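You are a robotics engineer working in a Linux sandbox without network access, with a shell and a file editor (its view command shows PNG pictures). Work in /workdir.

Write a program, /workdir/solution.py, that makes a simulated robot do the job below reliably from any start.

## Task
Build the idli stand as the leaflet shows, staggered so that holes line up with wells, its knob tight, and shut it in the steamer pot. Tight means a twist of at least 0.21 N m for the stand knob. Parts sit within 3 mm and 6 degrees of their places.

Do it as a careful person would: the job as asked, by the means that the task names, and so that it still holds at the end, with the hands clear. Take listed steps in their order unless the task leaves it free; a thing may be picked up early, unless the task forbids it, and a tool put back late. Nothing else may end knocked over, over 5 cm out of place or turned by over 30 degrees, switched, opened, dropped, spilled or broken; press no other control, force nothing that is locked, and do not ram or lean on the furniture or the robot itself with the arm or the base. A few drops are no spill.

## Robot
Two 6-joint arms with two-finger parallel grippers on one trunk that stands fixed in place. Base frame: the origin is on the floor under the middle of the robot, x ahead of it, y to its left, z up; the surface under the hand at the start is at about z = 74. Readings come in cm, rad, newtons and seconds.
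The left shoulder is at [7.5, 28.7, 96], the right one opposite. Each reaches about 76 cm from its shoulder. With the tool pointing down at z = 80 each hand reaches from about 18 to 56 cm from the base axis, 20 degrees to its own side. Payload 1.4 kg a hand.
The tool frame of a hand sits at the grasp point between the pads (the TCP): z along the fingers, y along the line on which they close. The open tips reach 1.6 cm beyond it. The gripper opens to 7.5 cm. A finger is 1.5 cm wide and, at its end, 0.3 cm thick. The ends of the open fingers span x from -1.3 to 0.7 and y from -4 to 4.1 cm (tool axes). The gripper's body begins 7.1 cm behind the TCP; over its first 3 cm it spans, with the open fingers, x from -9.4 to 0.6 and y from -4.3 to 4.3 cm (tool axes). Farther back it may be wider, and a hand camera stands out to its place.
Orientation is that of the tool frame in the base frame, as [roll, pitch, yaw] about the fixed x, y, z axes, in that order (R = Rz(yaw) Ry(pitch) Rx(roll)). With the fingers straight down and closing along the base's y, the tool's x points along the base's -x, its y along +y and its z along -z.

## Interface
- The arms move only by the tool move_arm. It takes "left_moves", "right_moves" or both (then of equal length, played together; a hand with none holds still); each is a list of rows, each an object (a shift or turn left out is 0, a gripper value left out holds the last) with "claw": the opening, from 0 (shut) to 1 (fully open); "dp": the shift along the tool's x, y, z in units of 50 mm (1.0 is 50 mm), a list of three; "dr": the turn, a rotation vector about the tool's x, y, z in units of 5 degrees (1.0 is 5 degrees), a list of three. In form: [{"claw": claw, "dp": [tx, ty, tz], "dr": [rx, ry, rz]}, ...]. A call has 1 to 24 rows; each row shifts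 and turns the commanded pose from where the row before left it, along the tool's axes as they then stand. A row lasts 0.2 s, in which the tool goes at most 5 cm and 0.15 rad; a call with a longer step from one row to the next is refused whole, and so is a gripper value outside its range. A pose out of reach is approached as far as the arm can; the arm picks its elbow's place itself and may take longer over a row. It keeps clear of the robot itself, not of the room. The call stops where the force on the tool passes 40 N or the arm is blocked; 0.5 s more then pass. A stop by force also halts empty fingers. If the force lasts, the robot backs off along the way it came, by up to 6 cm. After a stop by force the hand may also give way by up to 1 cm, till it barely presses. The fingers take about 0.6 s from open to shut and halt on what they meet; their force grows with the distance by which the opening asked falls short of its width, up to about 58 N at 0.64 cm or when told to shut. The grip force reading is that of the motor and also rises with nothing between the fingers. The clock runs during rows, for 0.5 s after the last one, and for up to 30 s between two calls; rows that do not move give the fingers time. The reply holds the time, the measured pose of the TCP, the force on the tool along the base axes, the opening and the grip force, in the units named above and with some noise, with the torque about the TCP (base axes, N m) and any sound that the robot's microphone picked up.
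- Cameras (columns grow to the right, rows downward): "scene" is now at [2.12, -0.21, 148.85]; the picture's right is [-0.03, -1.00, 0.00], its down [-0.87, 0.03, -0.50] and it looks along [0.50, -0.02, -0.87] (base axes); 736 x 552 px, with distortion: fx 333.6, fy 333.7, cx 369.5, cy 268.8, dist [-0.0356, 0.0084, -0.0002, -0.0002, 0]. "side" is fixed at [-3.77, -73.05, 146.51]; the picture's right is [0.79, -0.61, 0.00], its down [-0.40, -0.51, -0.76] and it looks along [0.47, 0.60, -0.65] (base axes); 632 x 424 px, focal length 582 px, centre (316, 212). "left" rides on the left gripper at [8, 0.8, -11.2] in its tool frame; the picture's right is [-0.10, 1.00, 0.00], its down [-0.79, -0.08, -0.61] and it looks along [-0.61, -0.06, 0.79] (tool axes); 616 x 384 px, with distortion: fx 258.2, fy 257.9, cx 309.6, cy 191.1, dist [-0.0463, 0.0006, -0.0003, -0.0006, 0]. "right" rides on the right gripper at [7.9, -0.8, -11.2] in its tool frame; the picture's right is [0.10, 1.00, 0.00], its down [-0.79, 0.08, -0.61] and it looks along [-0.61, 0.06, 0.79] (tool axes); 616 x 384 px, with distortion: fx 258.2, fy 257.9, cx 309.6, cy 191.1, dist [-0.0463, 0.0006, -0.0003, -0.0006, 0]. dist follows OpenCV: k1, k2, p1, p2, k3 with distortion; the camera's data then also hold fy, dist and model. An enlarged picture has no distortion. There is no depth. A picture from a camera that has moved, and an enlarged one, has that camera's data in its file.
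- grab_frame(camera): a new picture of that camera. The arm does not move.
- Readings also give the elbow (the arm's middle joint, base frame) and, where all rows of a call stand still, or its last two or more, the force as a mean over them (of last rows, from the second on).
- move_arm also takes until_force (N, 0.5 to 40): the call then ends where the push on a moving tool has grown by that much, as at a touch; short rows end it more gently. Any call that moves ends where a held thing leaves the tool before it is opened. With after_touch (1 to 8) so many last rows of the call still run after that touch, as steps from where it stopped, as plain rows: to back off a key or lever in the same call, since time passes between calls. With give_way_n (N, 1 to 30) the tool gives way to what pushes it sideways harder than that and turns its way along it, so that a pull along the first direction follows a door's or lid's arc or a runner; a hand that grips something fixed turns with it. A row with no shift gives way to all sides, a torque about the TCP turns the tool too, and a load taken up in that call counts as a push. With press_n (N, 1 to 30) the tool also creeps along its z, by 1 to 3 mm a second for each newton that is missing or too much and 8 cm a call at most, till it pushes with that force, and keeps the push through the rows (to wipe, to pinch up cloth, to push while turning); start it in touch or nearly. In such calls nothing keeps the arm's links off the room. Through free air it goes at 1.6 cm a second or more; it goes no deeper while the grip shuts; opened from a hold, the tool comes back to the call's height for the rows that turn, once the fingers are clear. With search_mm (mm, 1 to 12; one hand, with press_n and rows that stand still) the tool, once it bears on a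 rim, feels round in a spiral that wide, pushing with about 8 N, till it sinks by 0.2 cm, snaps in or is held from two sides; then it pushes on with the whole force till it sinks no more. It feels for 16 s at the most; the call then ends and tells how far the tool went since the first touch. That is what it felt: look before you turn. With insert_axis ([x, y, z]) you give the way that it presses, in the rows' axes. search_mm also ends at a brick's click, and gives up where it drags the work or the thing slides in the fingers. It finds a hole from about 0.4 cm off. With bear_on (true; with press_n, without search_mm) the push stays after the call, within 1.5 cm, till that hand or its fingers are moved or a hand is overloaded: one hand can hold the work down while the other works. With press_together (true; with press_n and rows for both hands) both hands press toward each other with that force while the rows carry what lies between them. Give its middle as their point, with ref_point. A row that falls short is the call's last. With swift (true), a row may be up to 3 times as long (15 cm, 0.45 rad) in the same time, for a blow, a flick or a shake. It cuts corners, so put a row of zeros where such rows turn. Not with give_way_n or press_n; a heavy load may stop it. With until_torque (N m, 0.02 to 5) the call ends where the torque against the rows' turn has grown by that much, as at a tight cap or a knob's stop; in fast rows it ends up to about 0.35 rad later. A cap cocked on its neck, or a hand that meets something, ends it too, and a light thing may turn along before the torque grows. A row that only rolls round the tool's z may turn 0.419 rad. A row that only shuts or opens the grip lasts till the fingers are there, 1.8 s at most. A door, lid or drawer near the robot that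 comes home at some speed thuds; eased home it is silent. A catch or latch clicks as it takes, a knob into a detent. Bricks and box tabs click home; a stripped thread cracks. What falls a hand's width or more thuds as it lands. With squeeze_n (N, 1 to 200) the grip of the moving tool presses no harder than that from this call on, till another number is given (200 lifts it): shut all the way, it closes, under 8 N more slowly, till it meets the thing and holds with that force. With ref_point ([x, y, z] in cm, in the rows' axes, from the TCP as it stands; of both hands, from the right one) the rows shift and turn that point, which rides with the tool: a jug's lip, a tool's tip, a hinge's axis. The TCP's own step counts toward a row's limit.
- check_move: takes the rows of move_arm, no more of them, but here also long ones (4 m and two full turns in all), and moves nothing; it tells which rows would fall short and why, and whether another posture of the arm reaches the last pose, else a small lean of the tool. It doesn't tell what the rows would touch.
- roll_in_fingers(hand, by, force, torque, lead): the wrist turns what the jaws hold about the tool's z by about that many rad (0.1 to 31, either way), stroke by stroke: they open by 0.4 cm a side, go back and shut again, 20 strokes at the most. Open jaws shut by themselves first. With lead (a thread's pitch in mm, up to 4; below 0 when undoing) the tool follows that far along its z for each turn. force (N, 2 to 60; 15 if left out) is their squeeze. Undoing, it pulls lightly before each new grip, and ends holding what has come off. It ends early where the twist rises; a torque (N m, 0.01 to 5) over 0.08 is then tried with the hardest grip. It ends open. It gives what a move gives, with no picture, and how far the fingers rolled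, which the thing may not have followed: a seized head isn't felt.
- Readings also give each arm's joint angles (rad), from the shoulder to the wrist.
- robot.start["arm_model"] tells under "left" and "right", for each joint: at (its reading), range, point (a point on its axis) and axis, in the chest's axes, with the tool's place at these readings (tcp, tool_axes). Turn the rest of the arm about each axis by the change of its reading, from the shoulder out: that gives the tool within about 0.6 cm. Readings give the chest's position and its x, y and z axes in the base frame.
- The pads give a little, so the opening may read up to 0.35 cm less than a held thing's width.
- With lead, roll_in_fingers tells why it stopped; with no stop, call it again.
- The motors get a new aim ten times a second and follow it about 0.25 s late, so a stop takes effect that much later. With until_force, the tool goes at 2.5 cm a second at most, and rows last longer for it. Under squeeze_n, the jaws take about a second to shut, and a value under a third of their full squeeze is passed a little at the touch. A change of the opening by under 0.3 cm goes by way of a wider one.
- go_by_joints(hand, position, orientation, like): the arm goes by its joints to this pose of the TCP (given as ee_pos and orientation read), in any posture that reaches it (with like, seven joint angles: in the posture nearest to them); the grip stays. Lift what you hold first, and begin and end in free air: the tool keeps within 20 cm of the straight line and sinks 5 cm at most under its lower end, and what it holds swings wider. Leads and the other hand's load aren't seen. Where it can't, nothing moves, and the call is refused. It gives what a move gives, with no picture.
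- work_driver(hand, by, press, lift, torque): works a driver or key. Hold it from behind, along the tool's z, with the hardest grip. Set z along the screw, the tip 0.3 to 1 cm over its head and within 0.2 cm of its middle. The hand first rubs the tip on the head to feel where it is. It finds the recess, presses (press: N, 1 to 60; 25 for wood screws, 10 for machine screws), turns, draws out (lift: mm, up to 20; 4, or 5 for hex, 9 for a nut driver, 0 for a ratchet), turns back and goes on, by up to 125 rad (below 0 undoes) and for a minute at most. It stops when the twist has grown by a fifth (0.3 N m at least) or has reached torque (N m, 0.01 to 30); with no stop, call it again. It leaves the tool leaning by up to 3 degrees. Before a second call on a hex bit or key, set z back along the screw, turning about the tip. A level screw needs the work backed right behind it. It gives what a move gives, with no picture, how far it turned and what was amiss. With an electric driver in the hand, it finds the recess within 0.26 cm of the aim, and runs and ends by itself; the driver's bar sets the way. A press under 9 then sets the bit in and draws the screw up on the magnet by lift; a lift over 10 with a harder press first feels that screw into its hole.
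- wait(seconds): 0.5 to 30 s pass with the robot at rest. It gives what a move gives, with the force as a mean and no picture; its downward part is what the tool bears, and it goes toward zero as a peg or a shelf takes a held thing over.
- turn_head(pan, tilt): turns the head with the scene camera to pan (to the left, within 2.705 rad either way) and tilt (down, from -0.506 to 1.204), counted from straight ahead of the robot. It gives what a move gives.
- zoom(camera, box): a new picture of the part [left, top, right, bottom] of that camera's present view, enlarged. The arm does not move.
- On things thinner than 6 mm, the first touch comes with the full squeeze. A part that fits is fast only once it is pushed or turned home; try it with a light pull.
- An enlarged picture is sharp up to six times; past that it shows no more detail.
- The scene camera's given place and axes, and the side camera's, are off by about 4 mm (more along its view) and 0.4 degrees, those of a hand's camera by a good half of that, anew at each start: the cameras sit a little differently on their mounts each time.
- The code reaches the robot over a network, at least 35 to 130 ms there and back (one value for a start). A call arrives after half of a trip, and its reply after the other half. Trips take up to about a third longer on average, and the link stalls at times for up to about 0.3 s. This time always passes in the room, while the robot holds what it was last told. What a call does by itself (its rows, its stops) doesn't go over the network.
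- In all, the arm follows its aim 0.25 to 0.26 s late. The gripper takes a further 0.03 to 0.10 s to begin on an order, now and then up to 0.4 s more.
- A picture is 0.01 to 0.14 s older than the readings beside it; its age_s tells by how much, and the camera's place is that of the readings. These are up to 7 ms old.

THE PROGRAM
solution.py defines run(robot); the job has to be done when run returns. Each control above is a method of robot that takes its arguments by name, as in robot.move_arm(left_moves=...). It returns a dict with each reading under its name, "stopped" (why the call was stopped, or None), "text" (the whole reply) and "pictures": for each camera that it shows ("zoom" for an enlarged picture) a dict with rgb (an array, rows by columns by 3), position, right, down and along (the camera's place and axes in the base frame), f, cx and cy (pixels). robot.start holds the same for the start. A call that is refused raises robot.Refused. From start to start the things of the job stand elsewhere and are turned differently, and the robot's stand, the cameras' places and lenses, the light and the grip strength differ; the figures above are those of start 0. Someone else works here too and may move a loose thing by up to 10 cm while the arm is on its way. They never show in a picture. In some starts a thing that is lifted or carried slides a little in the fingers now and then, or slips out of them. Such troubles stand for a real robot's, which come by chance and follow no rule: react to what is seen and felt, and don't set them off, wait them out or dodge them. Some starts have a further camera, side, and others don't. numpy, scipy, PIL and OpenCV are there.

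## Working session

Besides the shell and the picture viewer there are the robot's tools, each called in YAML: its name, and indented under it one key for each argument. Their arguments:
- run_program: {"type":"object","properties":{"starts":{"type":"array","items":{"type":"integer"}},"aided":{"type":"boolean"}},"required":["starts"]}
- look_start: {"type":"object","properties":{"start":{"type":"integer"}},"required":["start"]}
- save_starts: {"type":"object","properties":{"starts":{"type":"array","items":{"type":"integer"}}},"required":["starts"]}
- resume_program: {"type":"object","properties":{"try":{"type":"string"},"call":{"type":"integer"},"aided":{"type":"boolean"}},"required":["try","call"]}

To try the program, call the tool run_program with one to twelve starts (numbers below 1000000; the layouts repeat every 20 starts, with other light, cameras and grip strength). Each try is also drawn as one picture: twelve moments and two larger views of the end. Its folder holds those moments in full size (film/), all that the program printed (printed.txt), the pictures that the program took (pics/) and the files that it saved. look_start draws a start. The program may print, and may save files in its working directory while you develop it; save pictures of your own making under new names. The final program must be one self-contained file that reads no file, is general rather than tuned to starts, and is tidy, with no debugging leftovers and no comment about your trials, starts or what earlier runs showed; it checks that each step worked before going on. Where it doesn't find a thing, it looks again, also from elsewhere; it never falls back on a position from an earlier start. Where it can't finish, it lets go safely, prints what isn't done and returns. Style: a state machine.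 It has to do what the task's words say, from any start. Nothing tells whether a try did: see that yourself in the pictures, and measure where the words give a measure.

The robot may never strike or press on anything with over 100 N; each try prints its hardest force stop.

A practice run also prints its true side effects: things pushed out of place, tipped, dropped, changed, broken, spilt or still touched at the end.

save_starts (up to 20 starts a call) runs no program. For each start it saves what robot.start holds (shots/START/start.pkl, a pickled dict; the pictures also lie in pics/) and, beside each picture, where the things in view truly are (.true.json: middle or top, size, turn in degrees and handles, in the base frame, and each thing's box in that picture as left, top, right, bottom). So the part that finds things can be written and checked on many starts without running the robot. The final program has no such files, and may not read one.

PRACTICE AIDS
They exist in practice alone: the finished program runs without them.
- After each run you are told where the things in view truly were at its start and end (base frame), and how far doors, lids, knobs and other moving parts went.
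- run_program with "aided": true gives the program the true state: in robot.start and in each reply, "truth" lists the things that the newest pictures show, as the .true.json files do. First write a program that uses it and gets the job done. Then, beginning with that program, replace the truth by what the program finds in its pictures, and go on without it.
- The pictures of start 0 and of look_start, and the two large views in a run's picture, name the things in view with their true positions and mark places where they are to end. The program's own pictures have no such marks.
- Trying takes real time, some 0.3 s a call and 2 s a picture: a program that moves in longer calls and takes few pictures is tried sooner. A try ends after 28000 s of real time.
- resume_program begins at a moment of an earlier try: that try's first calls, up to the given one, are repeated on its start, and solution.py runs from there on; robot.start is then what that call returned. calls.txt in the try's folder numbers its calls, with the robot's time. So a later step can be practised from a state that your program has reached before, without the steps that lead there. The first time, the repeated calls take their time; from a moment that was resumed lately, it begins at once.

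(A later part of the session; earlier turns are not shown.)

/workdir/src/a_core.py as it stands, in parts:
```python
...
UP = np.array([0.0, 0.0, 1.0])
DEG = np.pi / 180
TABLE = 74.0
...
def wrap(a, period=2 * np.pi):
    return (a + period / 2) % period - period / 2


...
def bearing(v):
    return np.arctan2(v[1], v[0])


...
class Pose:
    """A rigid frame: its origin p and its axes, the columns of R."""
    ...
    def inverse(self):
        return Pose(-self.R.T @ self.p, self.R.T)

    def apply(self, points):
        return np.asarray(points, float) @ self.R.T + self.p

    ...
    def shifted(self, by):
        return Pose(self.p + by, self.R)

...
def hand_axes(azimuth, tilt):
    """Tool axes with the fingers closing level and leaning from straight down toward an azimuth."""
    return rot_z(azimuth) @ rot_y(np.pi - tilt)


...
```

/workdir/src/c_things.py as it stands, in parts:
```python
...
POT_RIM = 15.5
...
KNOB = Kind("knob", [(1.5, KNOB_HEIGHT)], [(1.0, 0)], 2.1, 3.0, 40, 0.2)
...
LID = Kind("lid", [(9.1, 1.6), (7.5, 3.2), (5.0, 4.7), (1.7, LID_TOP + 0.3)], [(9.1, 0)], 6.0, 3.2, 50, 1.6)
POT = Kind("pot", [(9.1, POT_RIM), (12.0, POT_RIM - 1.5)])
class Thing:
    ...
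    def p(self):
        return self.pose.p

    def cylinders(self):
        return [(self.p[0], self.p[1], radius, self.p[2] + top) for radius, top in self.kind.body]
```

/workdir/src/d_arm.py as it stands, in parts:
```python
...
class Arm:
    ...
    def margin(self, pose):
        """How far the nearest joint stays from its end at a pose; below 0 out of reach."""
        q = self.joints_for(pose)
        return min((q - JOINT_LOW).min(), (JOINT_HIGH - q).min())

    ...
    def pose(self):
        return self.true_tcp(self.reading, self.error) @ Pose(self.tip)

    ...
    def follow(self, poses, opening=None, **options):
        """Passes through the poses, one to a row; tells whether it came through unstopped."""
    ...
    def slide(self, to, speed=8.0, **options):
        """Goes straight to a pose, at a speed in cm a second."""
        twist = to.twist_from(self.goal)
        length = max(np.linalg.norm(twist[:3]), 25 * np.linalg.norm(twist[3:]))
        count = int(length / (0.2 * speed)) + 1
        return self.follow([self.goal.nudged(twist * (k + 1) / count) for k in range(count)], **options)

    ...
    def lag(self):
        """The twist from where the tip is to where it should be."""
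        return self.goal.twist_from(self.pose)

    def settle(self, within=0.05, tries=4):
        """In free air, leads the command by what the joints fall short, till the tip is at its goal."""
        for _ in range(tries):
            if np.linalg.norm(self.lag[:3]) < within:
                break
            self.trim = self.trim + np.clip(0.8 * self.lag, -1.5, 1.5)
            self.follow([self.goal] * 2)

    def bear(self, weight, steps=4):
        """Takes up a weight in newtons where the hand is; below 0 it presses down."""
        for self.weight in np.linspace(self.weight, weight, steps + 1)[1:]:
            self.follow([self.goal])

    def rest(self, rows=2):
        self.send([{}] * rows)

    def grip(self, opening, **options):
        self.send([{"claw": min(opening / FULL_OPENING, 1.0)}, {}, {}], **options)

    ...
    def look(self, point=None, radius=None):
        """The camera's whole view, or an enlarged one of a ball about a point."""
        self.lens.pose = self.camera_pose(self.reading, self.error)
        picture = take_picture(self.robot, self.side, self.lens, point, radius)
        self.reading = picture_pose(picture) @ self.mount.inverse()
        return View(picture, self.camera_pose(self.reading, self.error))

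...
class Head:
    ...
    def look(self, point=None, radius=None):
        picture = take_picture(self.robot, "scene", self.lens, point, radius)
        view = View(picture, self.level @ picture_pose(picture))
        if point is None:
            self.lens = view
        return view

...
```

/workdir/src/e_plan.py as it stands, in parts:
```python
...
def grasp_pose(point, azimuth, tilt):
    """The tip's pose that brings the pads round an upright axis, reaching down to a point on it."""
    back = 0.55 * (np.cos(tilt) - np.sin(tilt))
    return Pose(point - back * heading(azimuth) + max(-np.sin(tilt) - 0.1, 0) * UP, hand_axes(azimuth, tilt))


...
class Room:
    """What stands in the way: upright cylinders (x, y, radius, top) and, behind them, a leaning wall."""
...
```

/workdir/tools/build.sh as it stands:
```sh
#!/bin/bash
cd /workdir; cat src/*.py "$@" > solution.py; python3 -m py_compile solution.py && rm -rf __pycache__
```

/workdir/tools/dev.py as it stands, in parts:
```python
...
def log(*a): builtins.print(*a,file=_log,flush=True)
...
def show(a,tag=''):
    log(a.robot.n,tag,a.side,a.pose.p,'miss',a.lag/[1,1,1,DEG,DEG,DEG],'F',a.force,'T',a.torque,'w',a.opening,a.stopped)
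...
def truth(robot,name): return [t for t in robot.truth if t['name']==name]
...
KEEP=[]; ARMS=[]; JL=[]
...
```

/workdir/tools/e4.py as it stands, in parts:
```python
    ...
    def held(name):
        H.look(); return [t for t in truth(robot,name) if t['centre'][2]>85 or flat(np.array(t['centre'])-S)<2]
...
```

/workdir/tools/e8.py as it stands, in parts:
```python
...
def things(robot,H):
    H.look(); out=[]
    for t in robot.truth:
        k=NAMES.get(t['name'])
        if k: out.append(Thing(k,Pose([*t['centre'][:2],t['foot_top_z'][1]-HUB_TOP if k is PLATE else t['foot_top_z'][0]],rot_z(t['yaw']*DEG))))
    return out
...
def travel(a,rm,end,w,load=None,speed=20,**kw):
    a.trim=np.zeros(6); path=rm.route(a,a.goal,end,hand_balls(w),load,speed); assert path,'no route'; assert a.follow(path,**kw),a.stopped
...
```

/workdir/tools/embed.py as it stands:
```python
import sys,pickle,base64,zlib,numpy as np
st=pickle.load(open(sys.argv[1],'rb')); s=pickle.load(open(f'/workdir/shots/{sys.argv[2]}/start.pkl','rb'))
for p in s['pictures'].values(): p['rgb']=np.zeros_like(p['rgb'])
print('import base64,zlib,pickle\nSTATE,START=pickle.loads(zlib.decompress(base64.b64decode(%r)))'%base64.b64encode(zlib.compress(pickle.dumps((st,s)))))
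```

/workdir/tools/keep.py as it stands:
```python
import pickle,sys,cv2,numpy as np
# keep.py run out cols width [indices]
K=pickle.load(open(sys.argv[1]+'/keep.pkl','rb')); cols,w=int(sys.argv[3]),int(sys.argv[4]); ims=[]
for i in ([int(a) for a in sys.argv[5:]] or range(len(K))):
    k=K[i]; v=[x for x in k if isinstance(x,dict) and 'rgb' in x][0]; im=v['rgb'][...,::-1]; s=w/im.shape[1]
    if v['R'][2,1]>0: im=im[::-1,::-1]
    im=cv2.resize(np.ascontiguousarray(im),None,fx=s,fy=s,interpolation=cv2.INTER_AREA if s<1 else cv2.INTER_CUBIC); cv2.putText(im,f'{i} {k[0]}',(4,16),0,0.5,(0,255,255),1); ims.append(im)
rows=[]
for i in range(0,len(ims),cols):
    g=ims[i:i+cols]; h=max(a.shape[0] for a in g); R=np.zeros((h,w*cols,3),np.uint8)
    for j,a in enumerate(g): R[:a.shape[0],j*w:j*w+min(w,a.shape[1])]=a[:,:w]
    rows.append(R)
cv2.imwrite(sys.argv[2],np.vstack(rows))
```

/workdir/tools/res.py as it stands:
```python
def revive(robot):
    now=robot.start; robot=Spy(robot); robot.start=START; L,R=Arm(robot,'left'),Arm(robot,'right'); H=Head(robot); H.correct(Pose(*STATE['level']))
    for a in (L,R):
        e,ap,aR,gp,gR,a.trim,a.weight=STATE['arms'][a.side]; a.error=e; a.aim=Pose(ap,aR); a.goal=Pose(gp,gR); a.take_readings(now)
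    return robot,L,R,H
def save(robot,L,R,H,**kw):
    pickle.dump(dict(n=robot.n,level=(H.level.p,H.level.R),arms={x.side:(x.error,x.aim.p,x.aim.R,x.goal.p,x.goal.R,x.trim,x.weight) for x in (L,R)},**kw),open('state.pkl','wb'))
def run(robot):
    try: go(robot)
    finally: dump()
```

```bash
cd /workdir && grep -v ' grip ' runs/013_start9/log.txt | cut -c1-190 | sed 's/right //; s/None//' | awk 'NR<=10 || NR>=26'
```

```text
1 turned [46.38 -4.04 91.08] miss [-0.24  0.1  -0.03  0.16  0.41 -0.81] F [-3.8 -3.4 -0.5] T [-0.19  0.09  0.12] w 2.82 
   knob [([46.4, -4.0, 91.0], 116.0, 0)] stand [([46.5, -4.0, 82.1], 169.0, 0)] plates [-114.0, -173.0, -112.0, -172.0]
7 turned [46.23 -3.92 91.09] miss [-0.09 -0.02 -0.04  0.37  0.23 -1.04] F [-8.  -7.2 -0.5] T [-0.1   0.02  0.12] w 2.82 
   knob [([46.6, -4.0, 91.0], 27.0, 0)] stand [([46.6, -3.9, 82.2], 168.0, 0)] plates [-116.0, -175.0, -114.0, -174.0]
13 turned [46.32 -3.96 91.28] miss [-0.18  0.02 -0.08  0.37  0.23 -1.15] F [-8.8 -6.2  1. ] T [-0.14 -0.05  0.11] w 2.8 
   knob [([46.7, -4.0, 91.0], -63.0, 0)] stand [([46.7, -4.0, 82.2], 167.0, 0)] plates [-116.0, -176.0, -114.0, -175.0]
18 turned [46.34 -4.1  91.34] miss [-0.2   0.15 -0.14  0.3   0.54 -1.05] F [-3.6 -3.1  0.2] T [-0.18  0.08  0.1 ] w 2.82 
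   knob [([46.6, -4.1, 91.0], -152.0, 1)] stand [([46.7, -4.0, 82.2], 166.0, 1)] plates [-117.0, -176.0, -115.0, -175.0]
23 turned [46.32 -4.13 91.32] miss [-0.18  0.18 -0.12  0.27  0.43 -1.22] F [-0.9 -1.3  0.6] T [-0.3   0.06  0.08] w 2.78 
   knob [([46.7, -4.1, 90.9], 120.0, 1)] stand [([46.7, -4.0, 82.2], 166.0, 1)] plates [-117.0, -177.0, -115.0, -176.0]
   knob [([46.7, -4.2, 90.7], 125.0, 0)] stand [([46.7, -4.2, 82.2], 163.0, 0)] plates [-120.0, -180.0, -119.0, -179.0]
79 turned [46.52 -4.22 91.03] miss [-0.38  0.28 -0.13  0.76  0.65 -0.75] F [-8.7 -7.  -0.3] T [-0.2   0.07  0.06] w 2.79 
   knob [([46.7, -4.3, 90.7], 35.0, 1)] stand [([46.7, -4.2, 82.2], 162.0, 1)] plates [-121.0, 180.0, -119.0, -179.0]
84 turned [46.58 -4.24 91.02] miss [-0.44  0.3  -0.12  1.    0.71 -0.71] F [-7.2 -7.1  0.5] T [-0.16 -0.03  0.09] w 2.86 
   knob [([46.7, -4.3, 90.7], -54.0, 0)] stand [([46.7, -4.2, 82.2], 162.0, 0)] plates [-121.0, 180.0, -119.0, -179.0]
90 turned [46.56 -4.31 91.07] miss [-0.42  0.36 -0.17  0.61  0.69 -0.82] F [5.2 3.1 2.1] T [-0.26  0.08  0.03] w 2.79 
   knob [([46.7, -4.3, 90.7], -144.0, 1)] stand [([46.7, -4.3, 82.2], 162.0, 1)] plates [-122.0, 179.0, -120.0, -180.0]
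97 turned [46.54 -4.33 90.99] miss [-0.4   0.38 -0.09  0.51  1.08 -1.03] F [-2.8 -3.2  0.2] T [-0.27  0.13  0.08] w 2.76 
   knob [([46.7, -4.4, 90.7], 127.0, 1)] stand [([46.7, -4.3, 82.2], 161.0, 1)] plates [-122.0, 179.0, -120.0, -180.0]
103 turned [46.48 -4.28 90.97] miss [-0.34  0.33 -0.07  0.59  1.   -0.87] F [-5.2 -6.8  0. ] T [-0.17  0.05  0.1 ] w 2.8 
   knob [([46.7, -4.3, 90.6], 38.0, 0)] stand [([46.7, -4.3, 82.2], 161.0, 0)] plates [-122.0, 179.0, -120.0, 180.0]
109 turned [46.56 -4.26 90.84] miss [-0.42  0.31 -0.04  0.89  0.74 -0.81] F [-4.  -4.4  0.2] T [-0.21  0.04  0.11] w 2.82 
   knob [([46.7, -4.3, 90.6], -52.0, 0)] stand [([46.7, -4.3, 82.2], 161.0, 0)] plates [-122.0, 178.0, -120.0, 179.0]
114 turned [46.57 -4.27 90.92] miss [-0.43  0.33 -0.12  0.95  0.96 -0.99] F [ 1.6 -0.5  1.3] T [-0.2  0.1  0.1] w 2.79 
   knob [([46.7, -4.3, 90.6], -141.0, 0)] stand [([46.7, -4.3, 82.2], 161.0, 0)] plates [-123.0, 178.0, -121.0, 179.0]
119 turned [46.62 -4.23 90.83] miss [-0.48  0.29 -0.03  1.04  0.87 -0.65] F [-7.8 -5.3 -0.1] T [-0.24 -0.07  0.08] w 2.77 
   knob [([46.7, -4.3, 90.5], 129.0, 0)] stand [([46.7, -4.3, 82.2], 160.0, 0)] plates [-123.0, 178.0, -121.0, 179.0]
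125 turned [46.56 -4.22 90.71] miss [-0.42  0.28 -0.01  0.75  0.42 -0.61] F [-4.1 -3.6  0.1] T [-0.16  0.    0.06] w 2.84 
   knob [([46.7, -4.3, 90.5], 40.0, 0)] stand [([46.7, -4.3, 82.2], 160.0, 0)] plates [-123.0, 178.0, -121.0, 179.0]
131 turned [46.54 -4.29 90.77] miss [-0.4   0.35 -0.07  0.71  0.67 -0.77] F [-7.7 -6.3 -0.8] T [-0.16  0.    0.12] w 2.84 
   knob [([46.6, -4.3, 90.5], -50.0, 0)] stand [([46.7, -4.3, 82.2], 160.0, 0)] plates [-123.0, 177.0, -121.0, 179.0]
136 turned [46.53 -4.29 90.72] miss [-0.39  0.34 -0.02  0.79  0.76 -0.98] F [-1.4 -1.6 -0.2] T [-0.15  0.12  0.1 ] w 2.85 
   knob [([46.6, -4.3, 90.5], -139.0, 0)] stand [([46.7, -4.3, 82.2], 160.0, 0)] plates [-123.0, 177.0, -122.0, 178.0]
142 turned [46.38 -4.23 90.76] miss [-0.24  0.29 -0.06  0.65  0.27 -1.03] F [-5.  -4.1 -0.2] T [-0.11 -0.01  0.12] w 2.8 
   knob [([46.5, -4.3, 90.4], 132.0, 0)] stand [([46.5, -4.3, 82.1], 128.0, 0)] plates [-155.0, 145.0, -154.0, 145.0]
147 turned [46.41 -4.14 90.64] miss [-0.27  0.2  -0.04  0.62  0.15 -1.03] F [-4.6 -3.9 -0.2] T [-0.06 -0.11  0.11] w 2.84 
   knob [([46.3, -4.2, 90.4], 42.0, 0)] stand [([46.3, -4.2, 82.1], 45.0, 0)] plates [121.0, 61.0, 122.0, 62.0]
153 turned [46.51 -4.33 90.69] miss [-0.37  0.38 -0.09  0.48  0.61 -0.92] F [ 0.5 -1.3  0. ] T [-0.09  0.04  0.16] w 2.81 
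   knob [([46.7, -4.4, 90.4], -47.0, 0)] stand [([46.7, -4.4, 82.1], -42.0, 0)] plates [34.0, -26.0, 35.0, -25.0]
```

```bash
cd /workdir; tail -1 runs/013_start9/calls.txt; python3 tools/embed.py runs/013_start9/state.pkl 9 > /tmp/st.py
cat > tools/e10.py <<'E'
def go(robot):
    robot,L,R,H=revive(robot); a=R; S=np.array([46.7,-4.4,0])
    def st():
        H.look(); k=truth(robot,'stand knob')[0]; s=truth(robot,'idli stand')[0]; S[:2]=s['centre'][:2]
        return 'rel %d stand %s %d tilt %d'%(wrap(k['yaw']-s['yaw'],360),s['centre'],s['yaw'],s['tilt'])
    z=90.6; b=bearing(S-a.base); t=25*DEG
    def at(s): return grasp_pose(np.r_[S[:2],z],b+s*DEG,t)
    def sweep(s0,s1,step=7,**kw): return a.follow([at(s) for s in np.linspace(s0,s1,int(abs(s1-s0)/step)+2)[1:]],**kw)
    s=-45
    for press in (0,10,20,30):
        a.grip(4.2); a.trim[:]=0; sweep(s,0,8); T0=[]
        sweep(0,30,8)
        for s in (20,10): sweep(s+10,s,3); T0.append(a.torque[2])
        sweep(10,25,8); a.settle(0.05,3); a.grip(0,squeeze_n=58); a.bear(-press,3); log('PRESS',press,'free',np.array(T0),st(),a.force,a.lag[:3])
        for s in (20,15,10,0,-10):
            ok=sweep(s+(5 if s>=10 else 10),s,2.5); log('  ',s,'T',a.torque,'F',a.force,'lagz %.1f'%(a.lag[5]/DEG),st(),a.opening)
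        a.bear(0,2)
    a.grip(4.2); a.rest(); save(robot,L,R,H,S=S)
E
tools/build.sh tools/dev.py /tmp/st.py tools/res.py tools/e10.py
```

```text
544 732.9 s move_arm
```

resume_program:
  try: "013_start9"
  call: 544
  aided: true

```text
start 9: the program crashed; ended at 748 s after 14 calls; force stops 0; side effects: idli knob is still touched; picture: runs/014_start9/film.png
truly, at the start (base frame, cm): idli stand middle [45.8, -3.8, 82.1], turned 170.0 degrees; spacer sleeve middle [29.8, -0.9, 75.0], turned -8.0 degrees; idli plate middle [31.6, 32.1, 75.5], turned -90.0 degrees; spacer sleeve middle [56.4, -5.4, 75.0], turned 161.0 degrees; idli plate middle [29.3, 13.7, 75.5], turned -84.0 degrees; spacer sleeve middle [24.0, -2.0, 75.0], turned 50.0 degrees; idli plate middle [49.7, 32.1, 75.5], turned -130.0 degrees; spacer sleeve middle [35.4, -0.3, 75.0], turned 120.0 degrees; idli plate middle [49.8, 14.0, 75.5], turned -80.0 degrees; steamer pot middle [49.7, -27.0, 81.8], turned -45.0 degrees; steamer lid middle [33.2, -40.5, 77.8], turned -90.0 degrees; stand knob middle [30.6, -17.2, 76.0], turned 167.0 degrees; orange tray middle [29.7, -18.5, 74.5], turned -90.0 degrees; teal tray middle [40.7, 23.0, 74.5], turned -90.0 degrees; leaflet middle [71.9, -2.1, 87.3], turned -91.0 degrees; paste cup middle [69.7, 26.5, 77.6], turned -90.0 degrees
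truly, at the end (base frame, cm): idli plate middle [46.7, -4.4, 87.6], turned -26.0 degrees; idli plate middle [46.7, -4.3, 77.7], turned 34.0 degrees; idli plate middle [46.7, -4.4, 81.0], turned -26.0 degrees; idli plate middle [46.7, -4.4, 84.3], turned 35.0 degrees; steamer pot middle [48.2, -21.2, 81.8], turned -45.0 degrees; steamer lid middle [33.2, -40.5, 77.8], turned -90.0 degrees; stand knob middle [46.7, -4.4, 90.4], turned -47.0 degrees; leaflet middle [71.9, -2.1, 87.3], turned -91.0 degrees; orange tray middle [29.7, -18.5, 74.5], turned -90.0 degrees; teal tray middle [40.7, 23.0, 74.5], turned -90.0 degrees; paste cup middle [69.7, 26.5, 77.6], turned -90.0 degrees
Traceback (most recent call last):
  File "solution.py", line 686, in run
    try: go(robot)
         ~~^^^^^^^
  File "solution.py", line 701, in go
    sweep(10,25,8); a.settle(0.05,3); a.grip(0,squeeze_n=58); a.bear(-press,3); log('PRESS',press,'free',np.array(T0),st(),a.force,a.lag[:3])
                                                                                                                      ~~^^
  File "solution.py", line 691, in st
    H.look(); k=truth(robot,'stand knob')[0]; s=truth(robot,'idli stand')[0]; S[:2]=s['centre'][:2]
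                                                ~~~~~~~~~~~~~~~~~~~~~~~~~^^^
IndexError: list index out of range
```

```bash
cd /workdir && cut -c1-200 $(ls -d runs/* | tail -1)/log.txt
```

```text
(no output)
```

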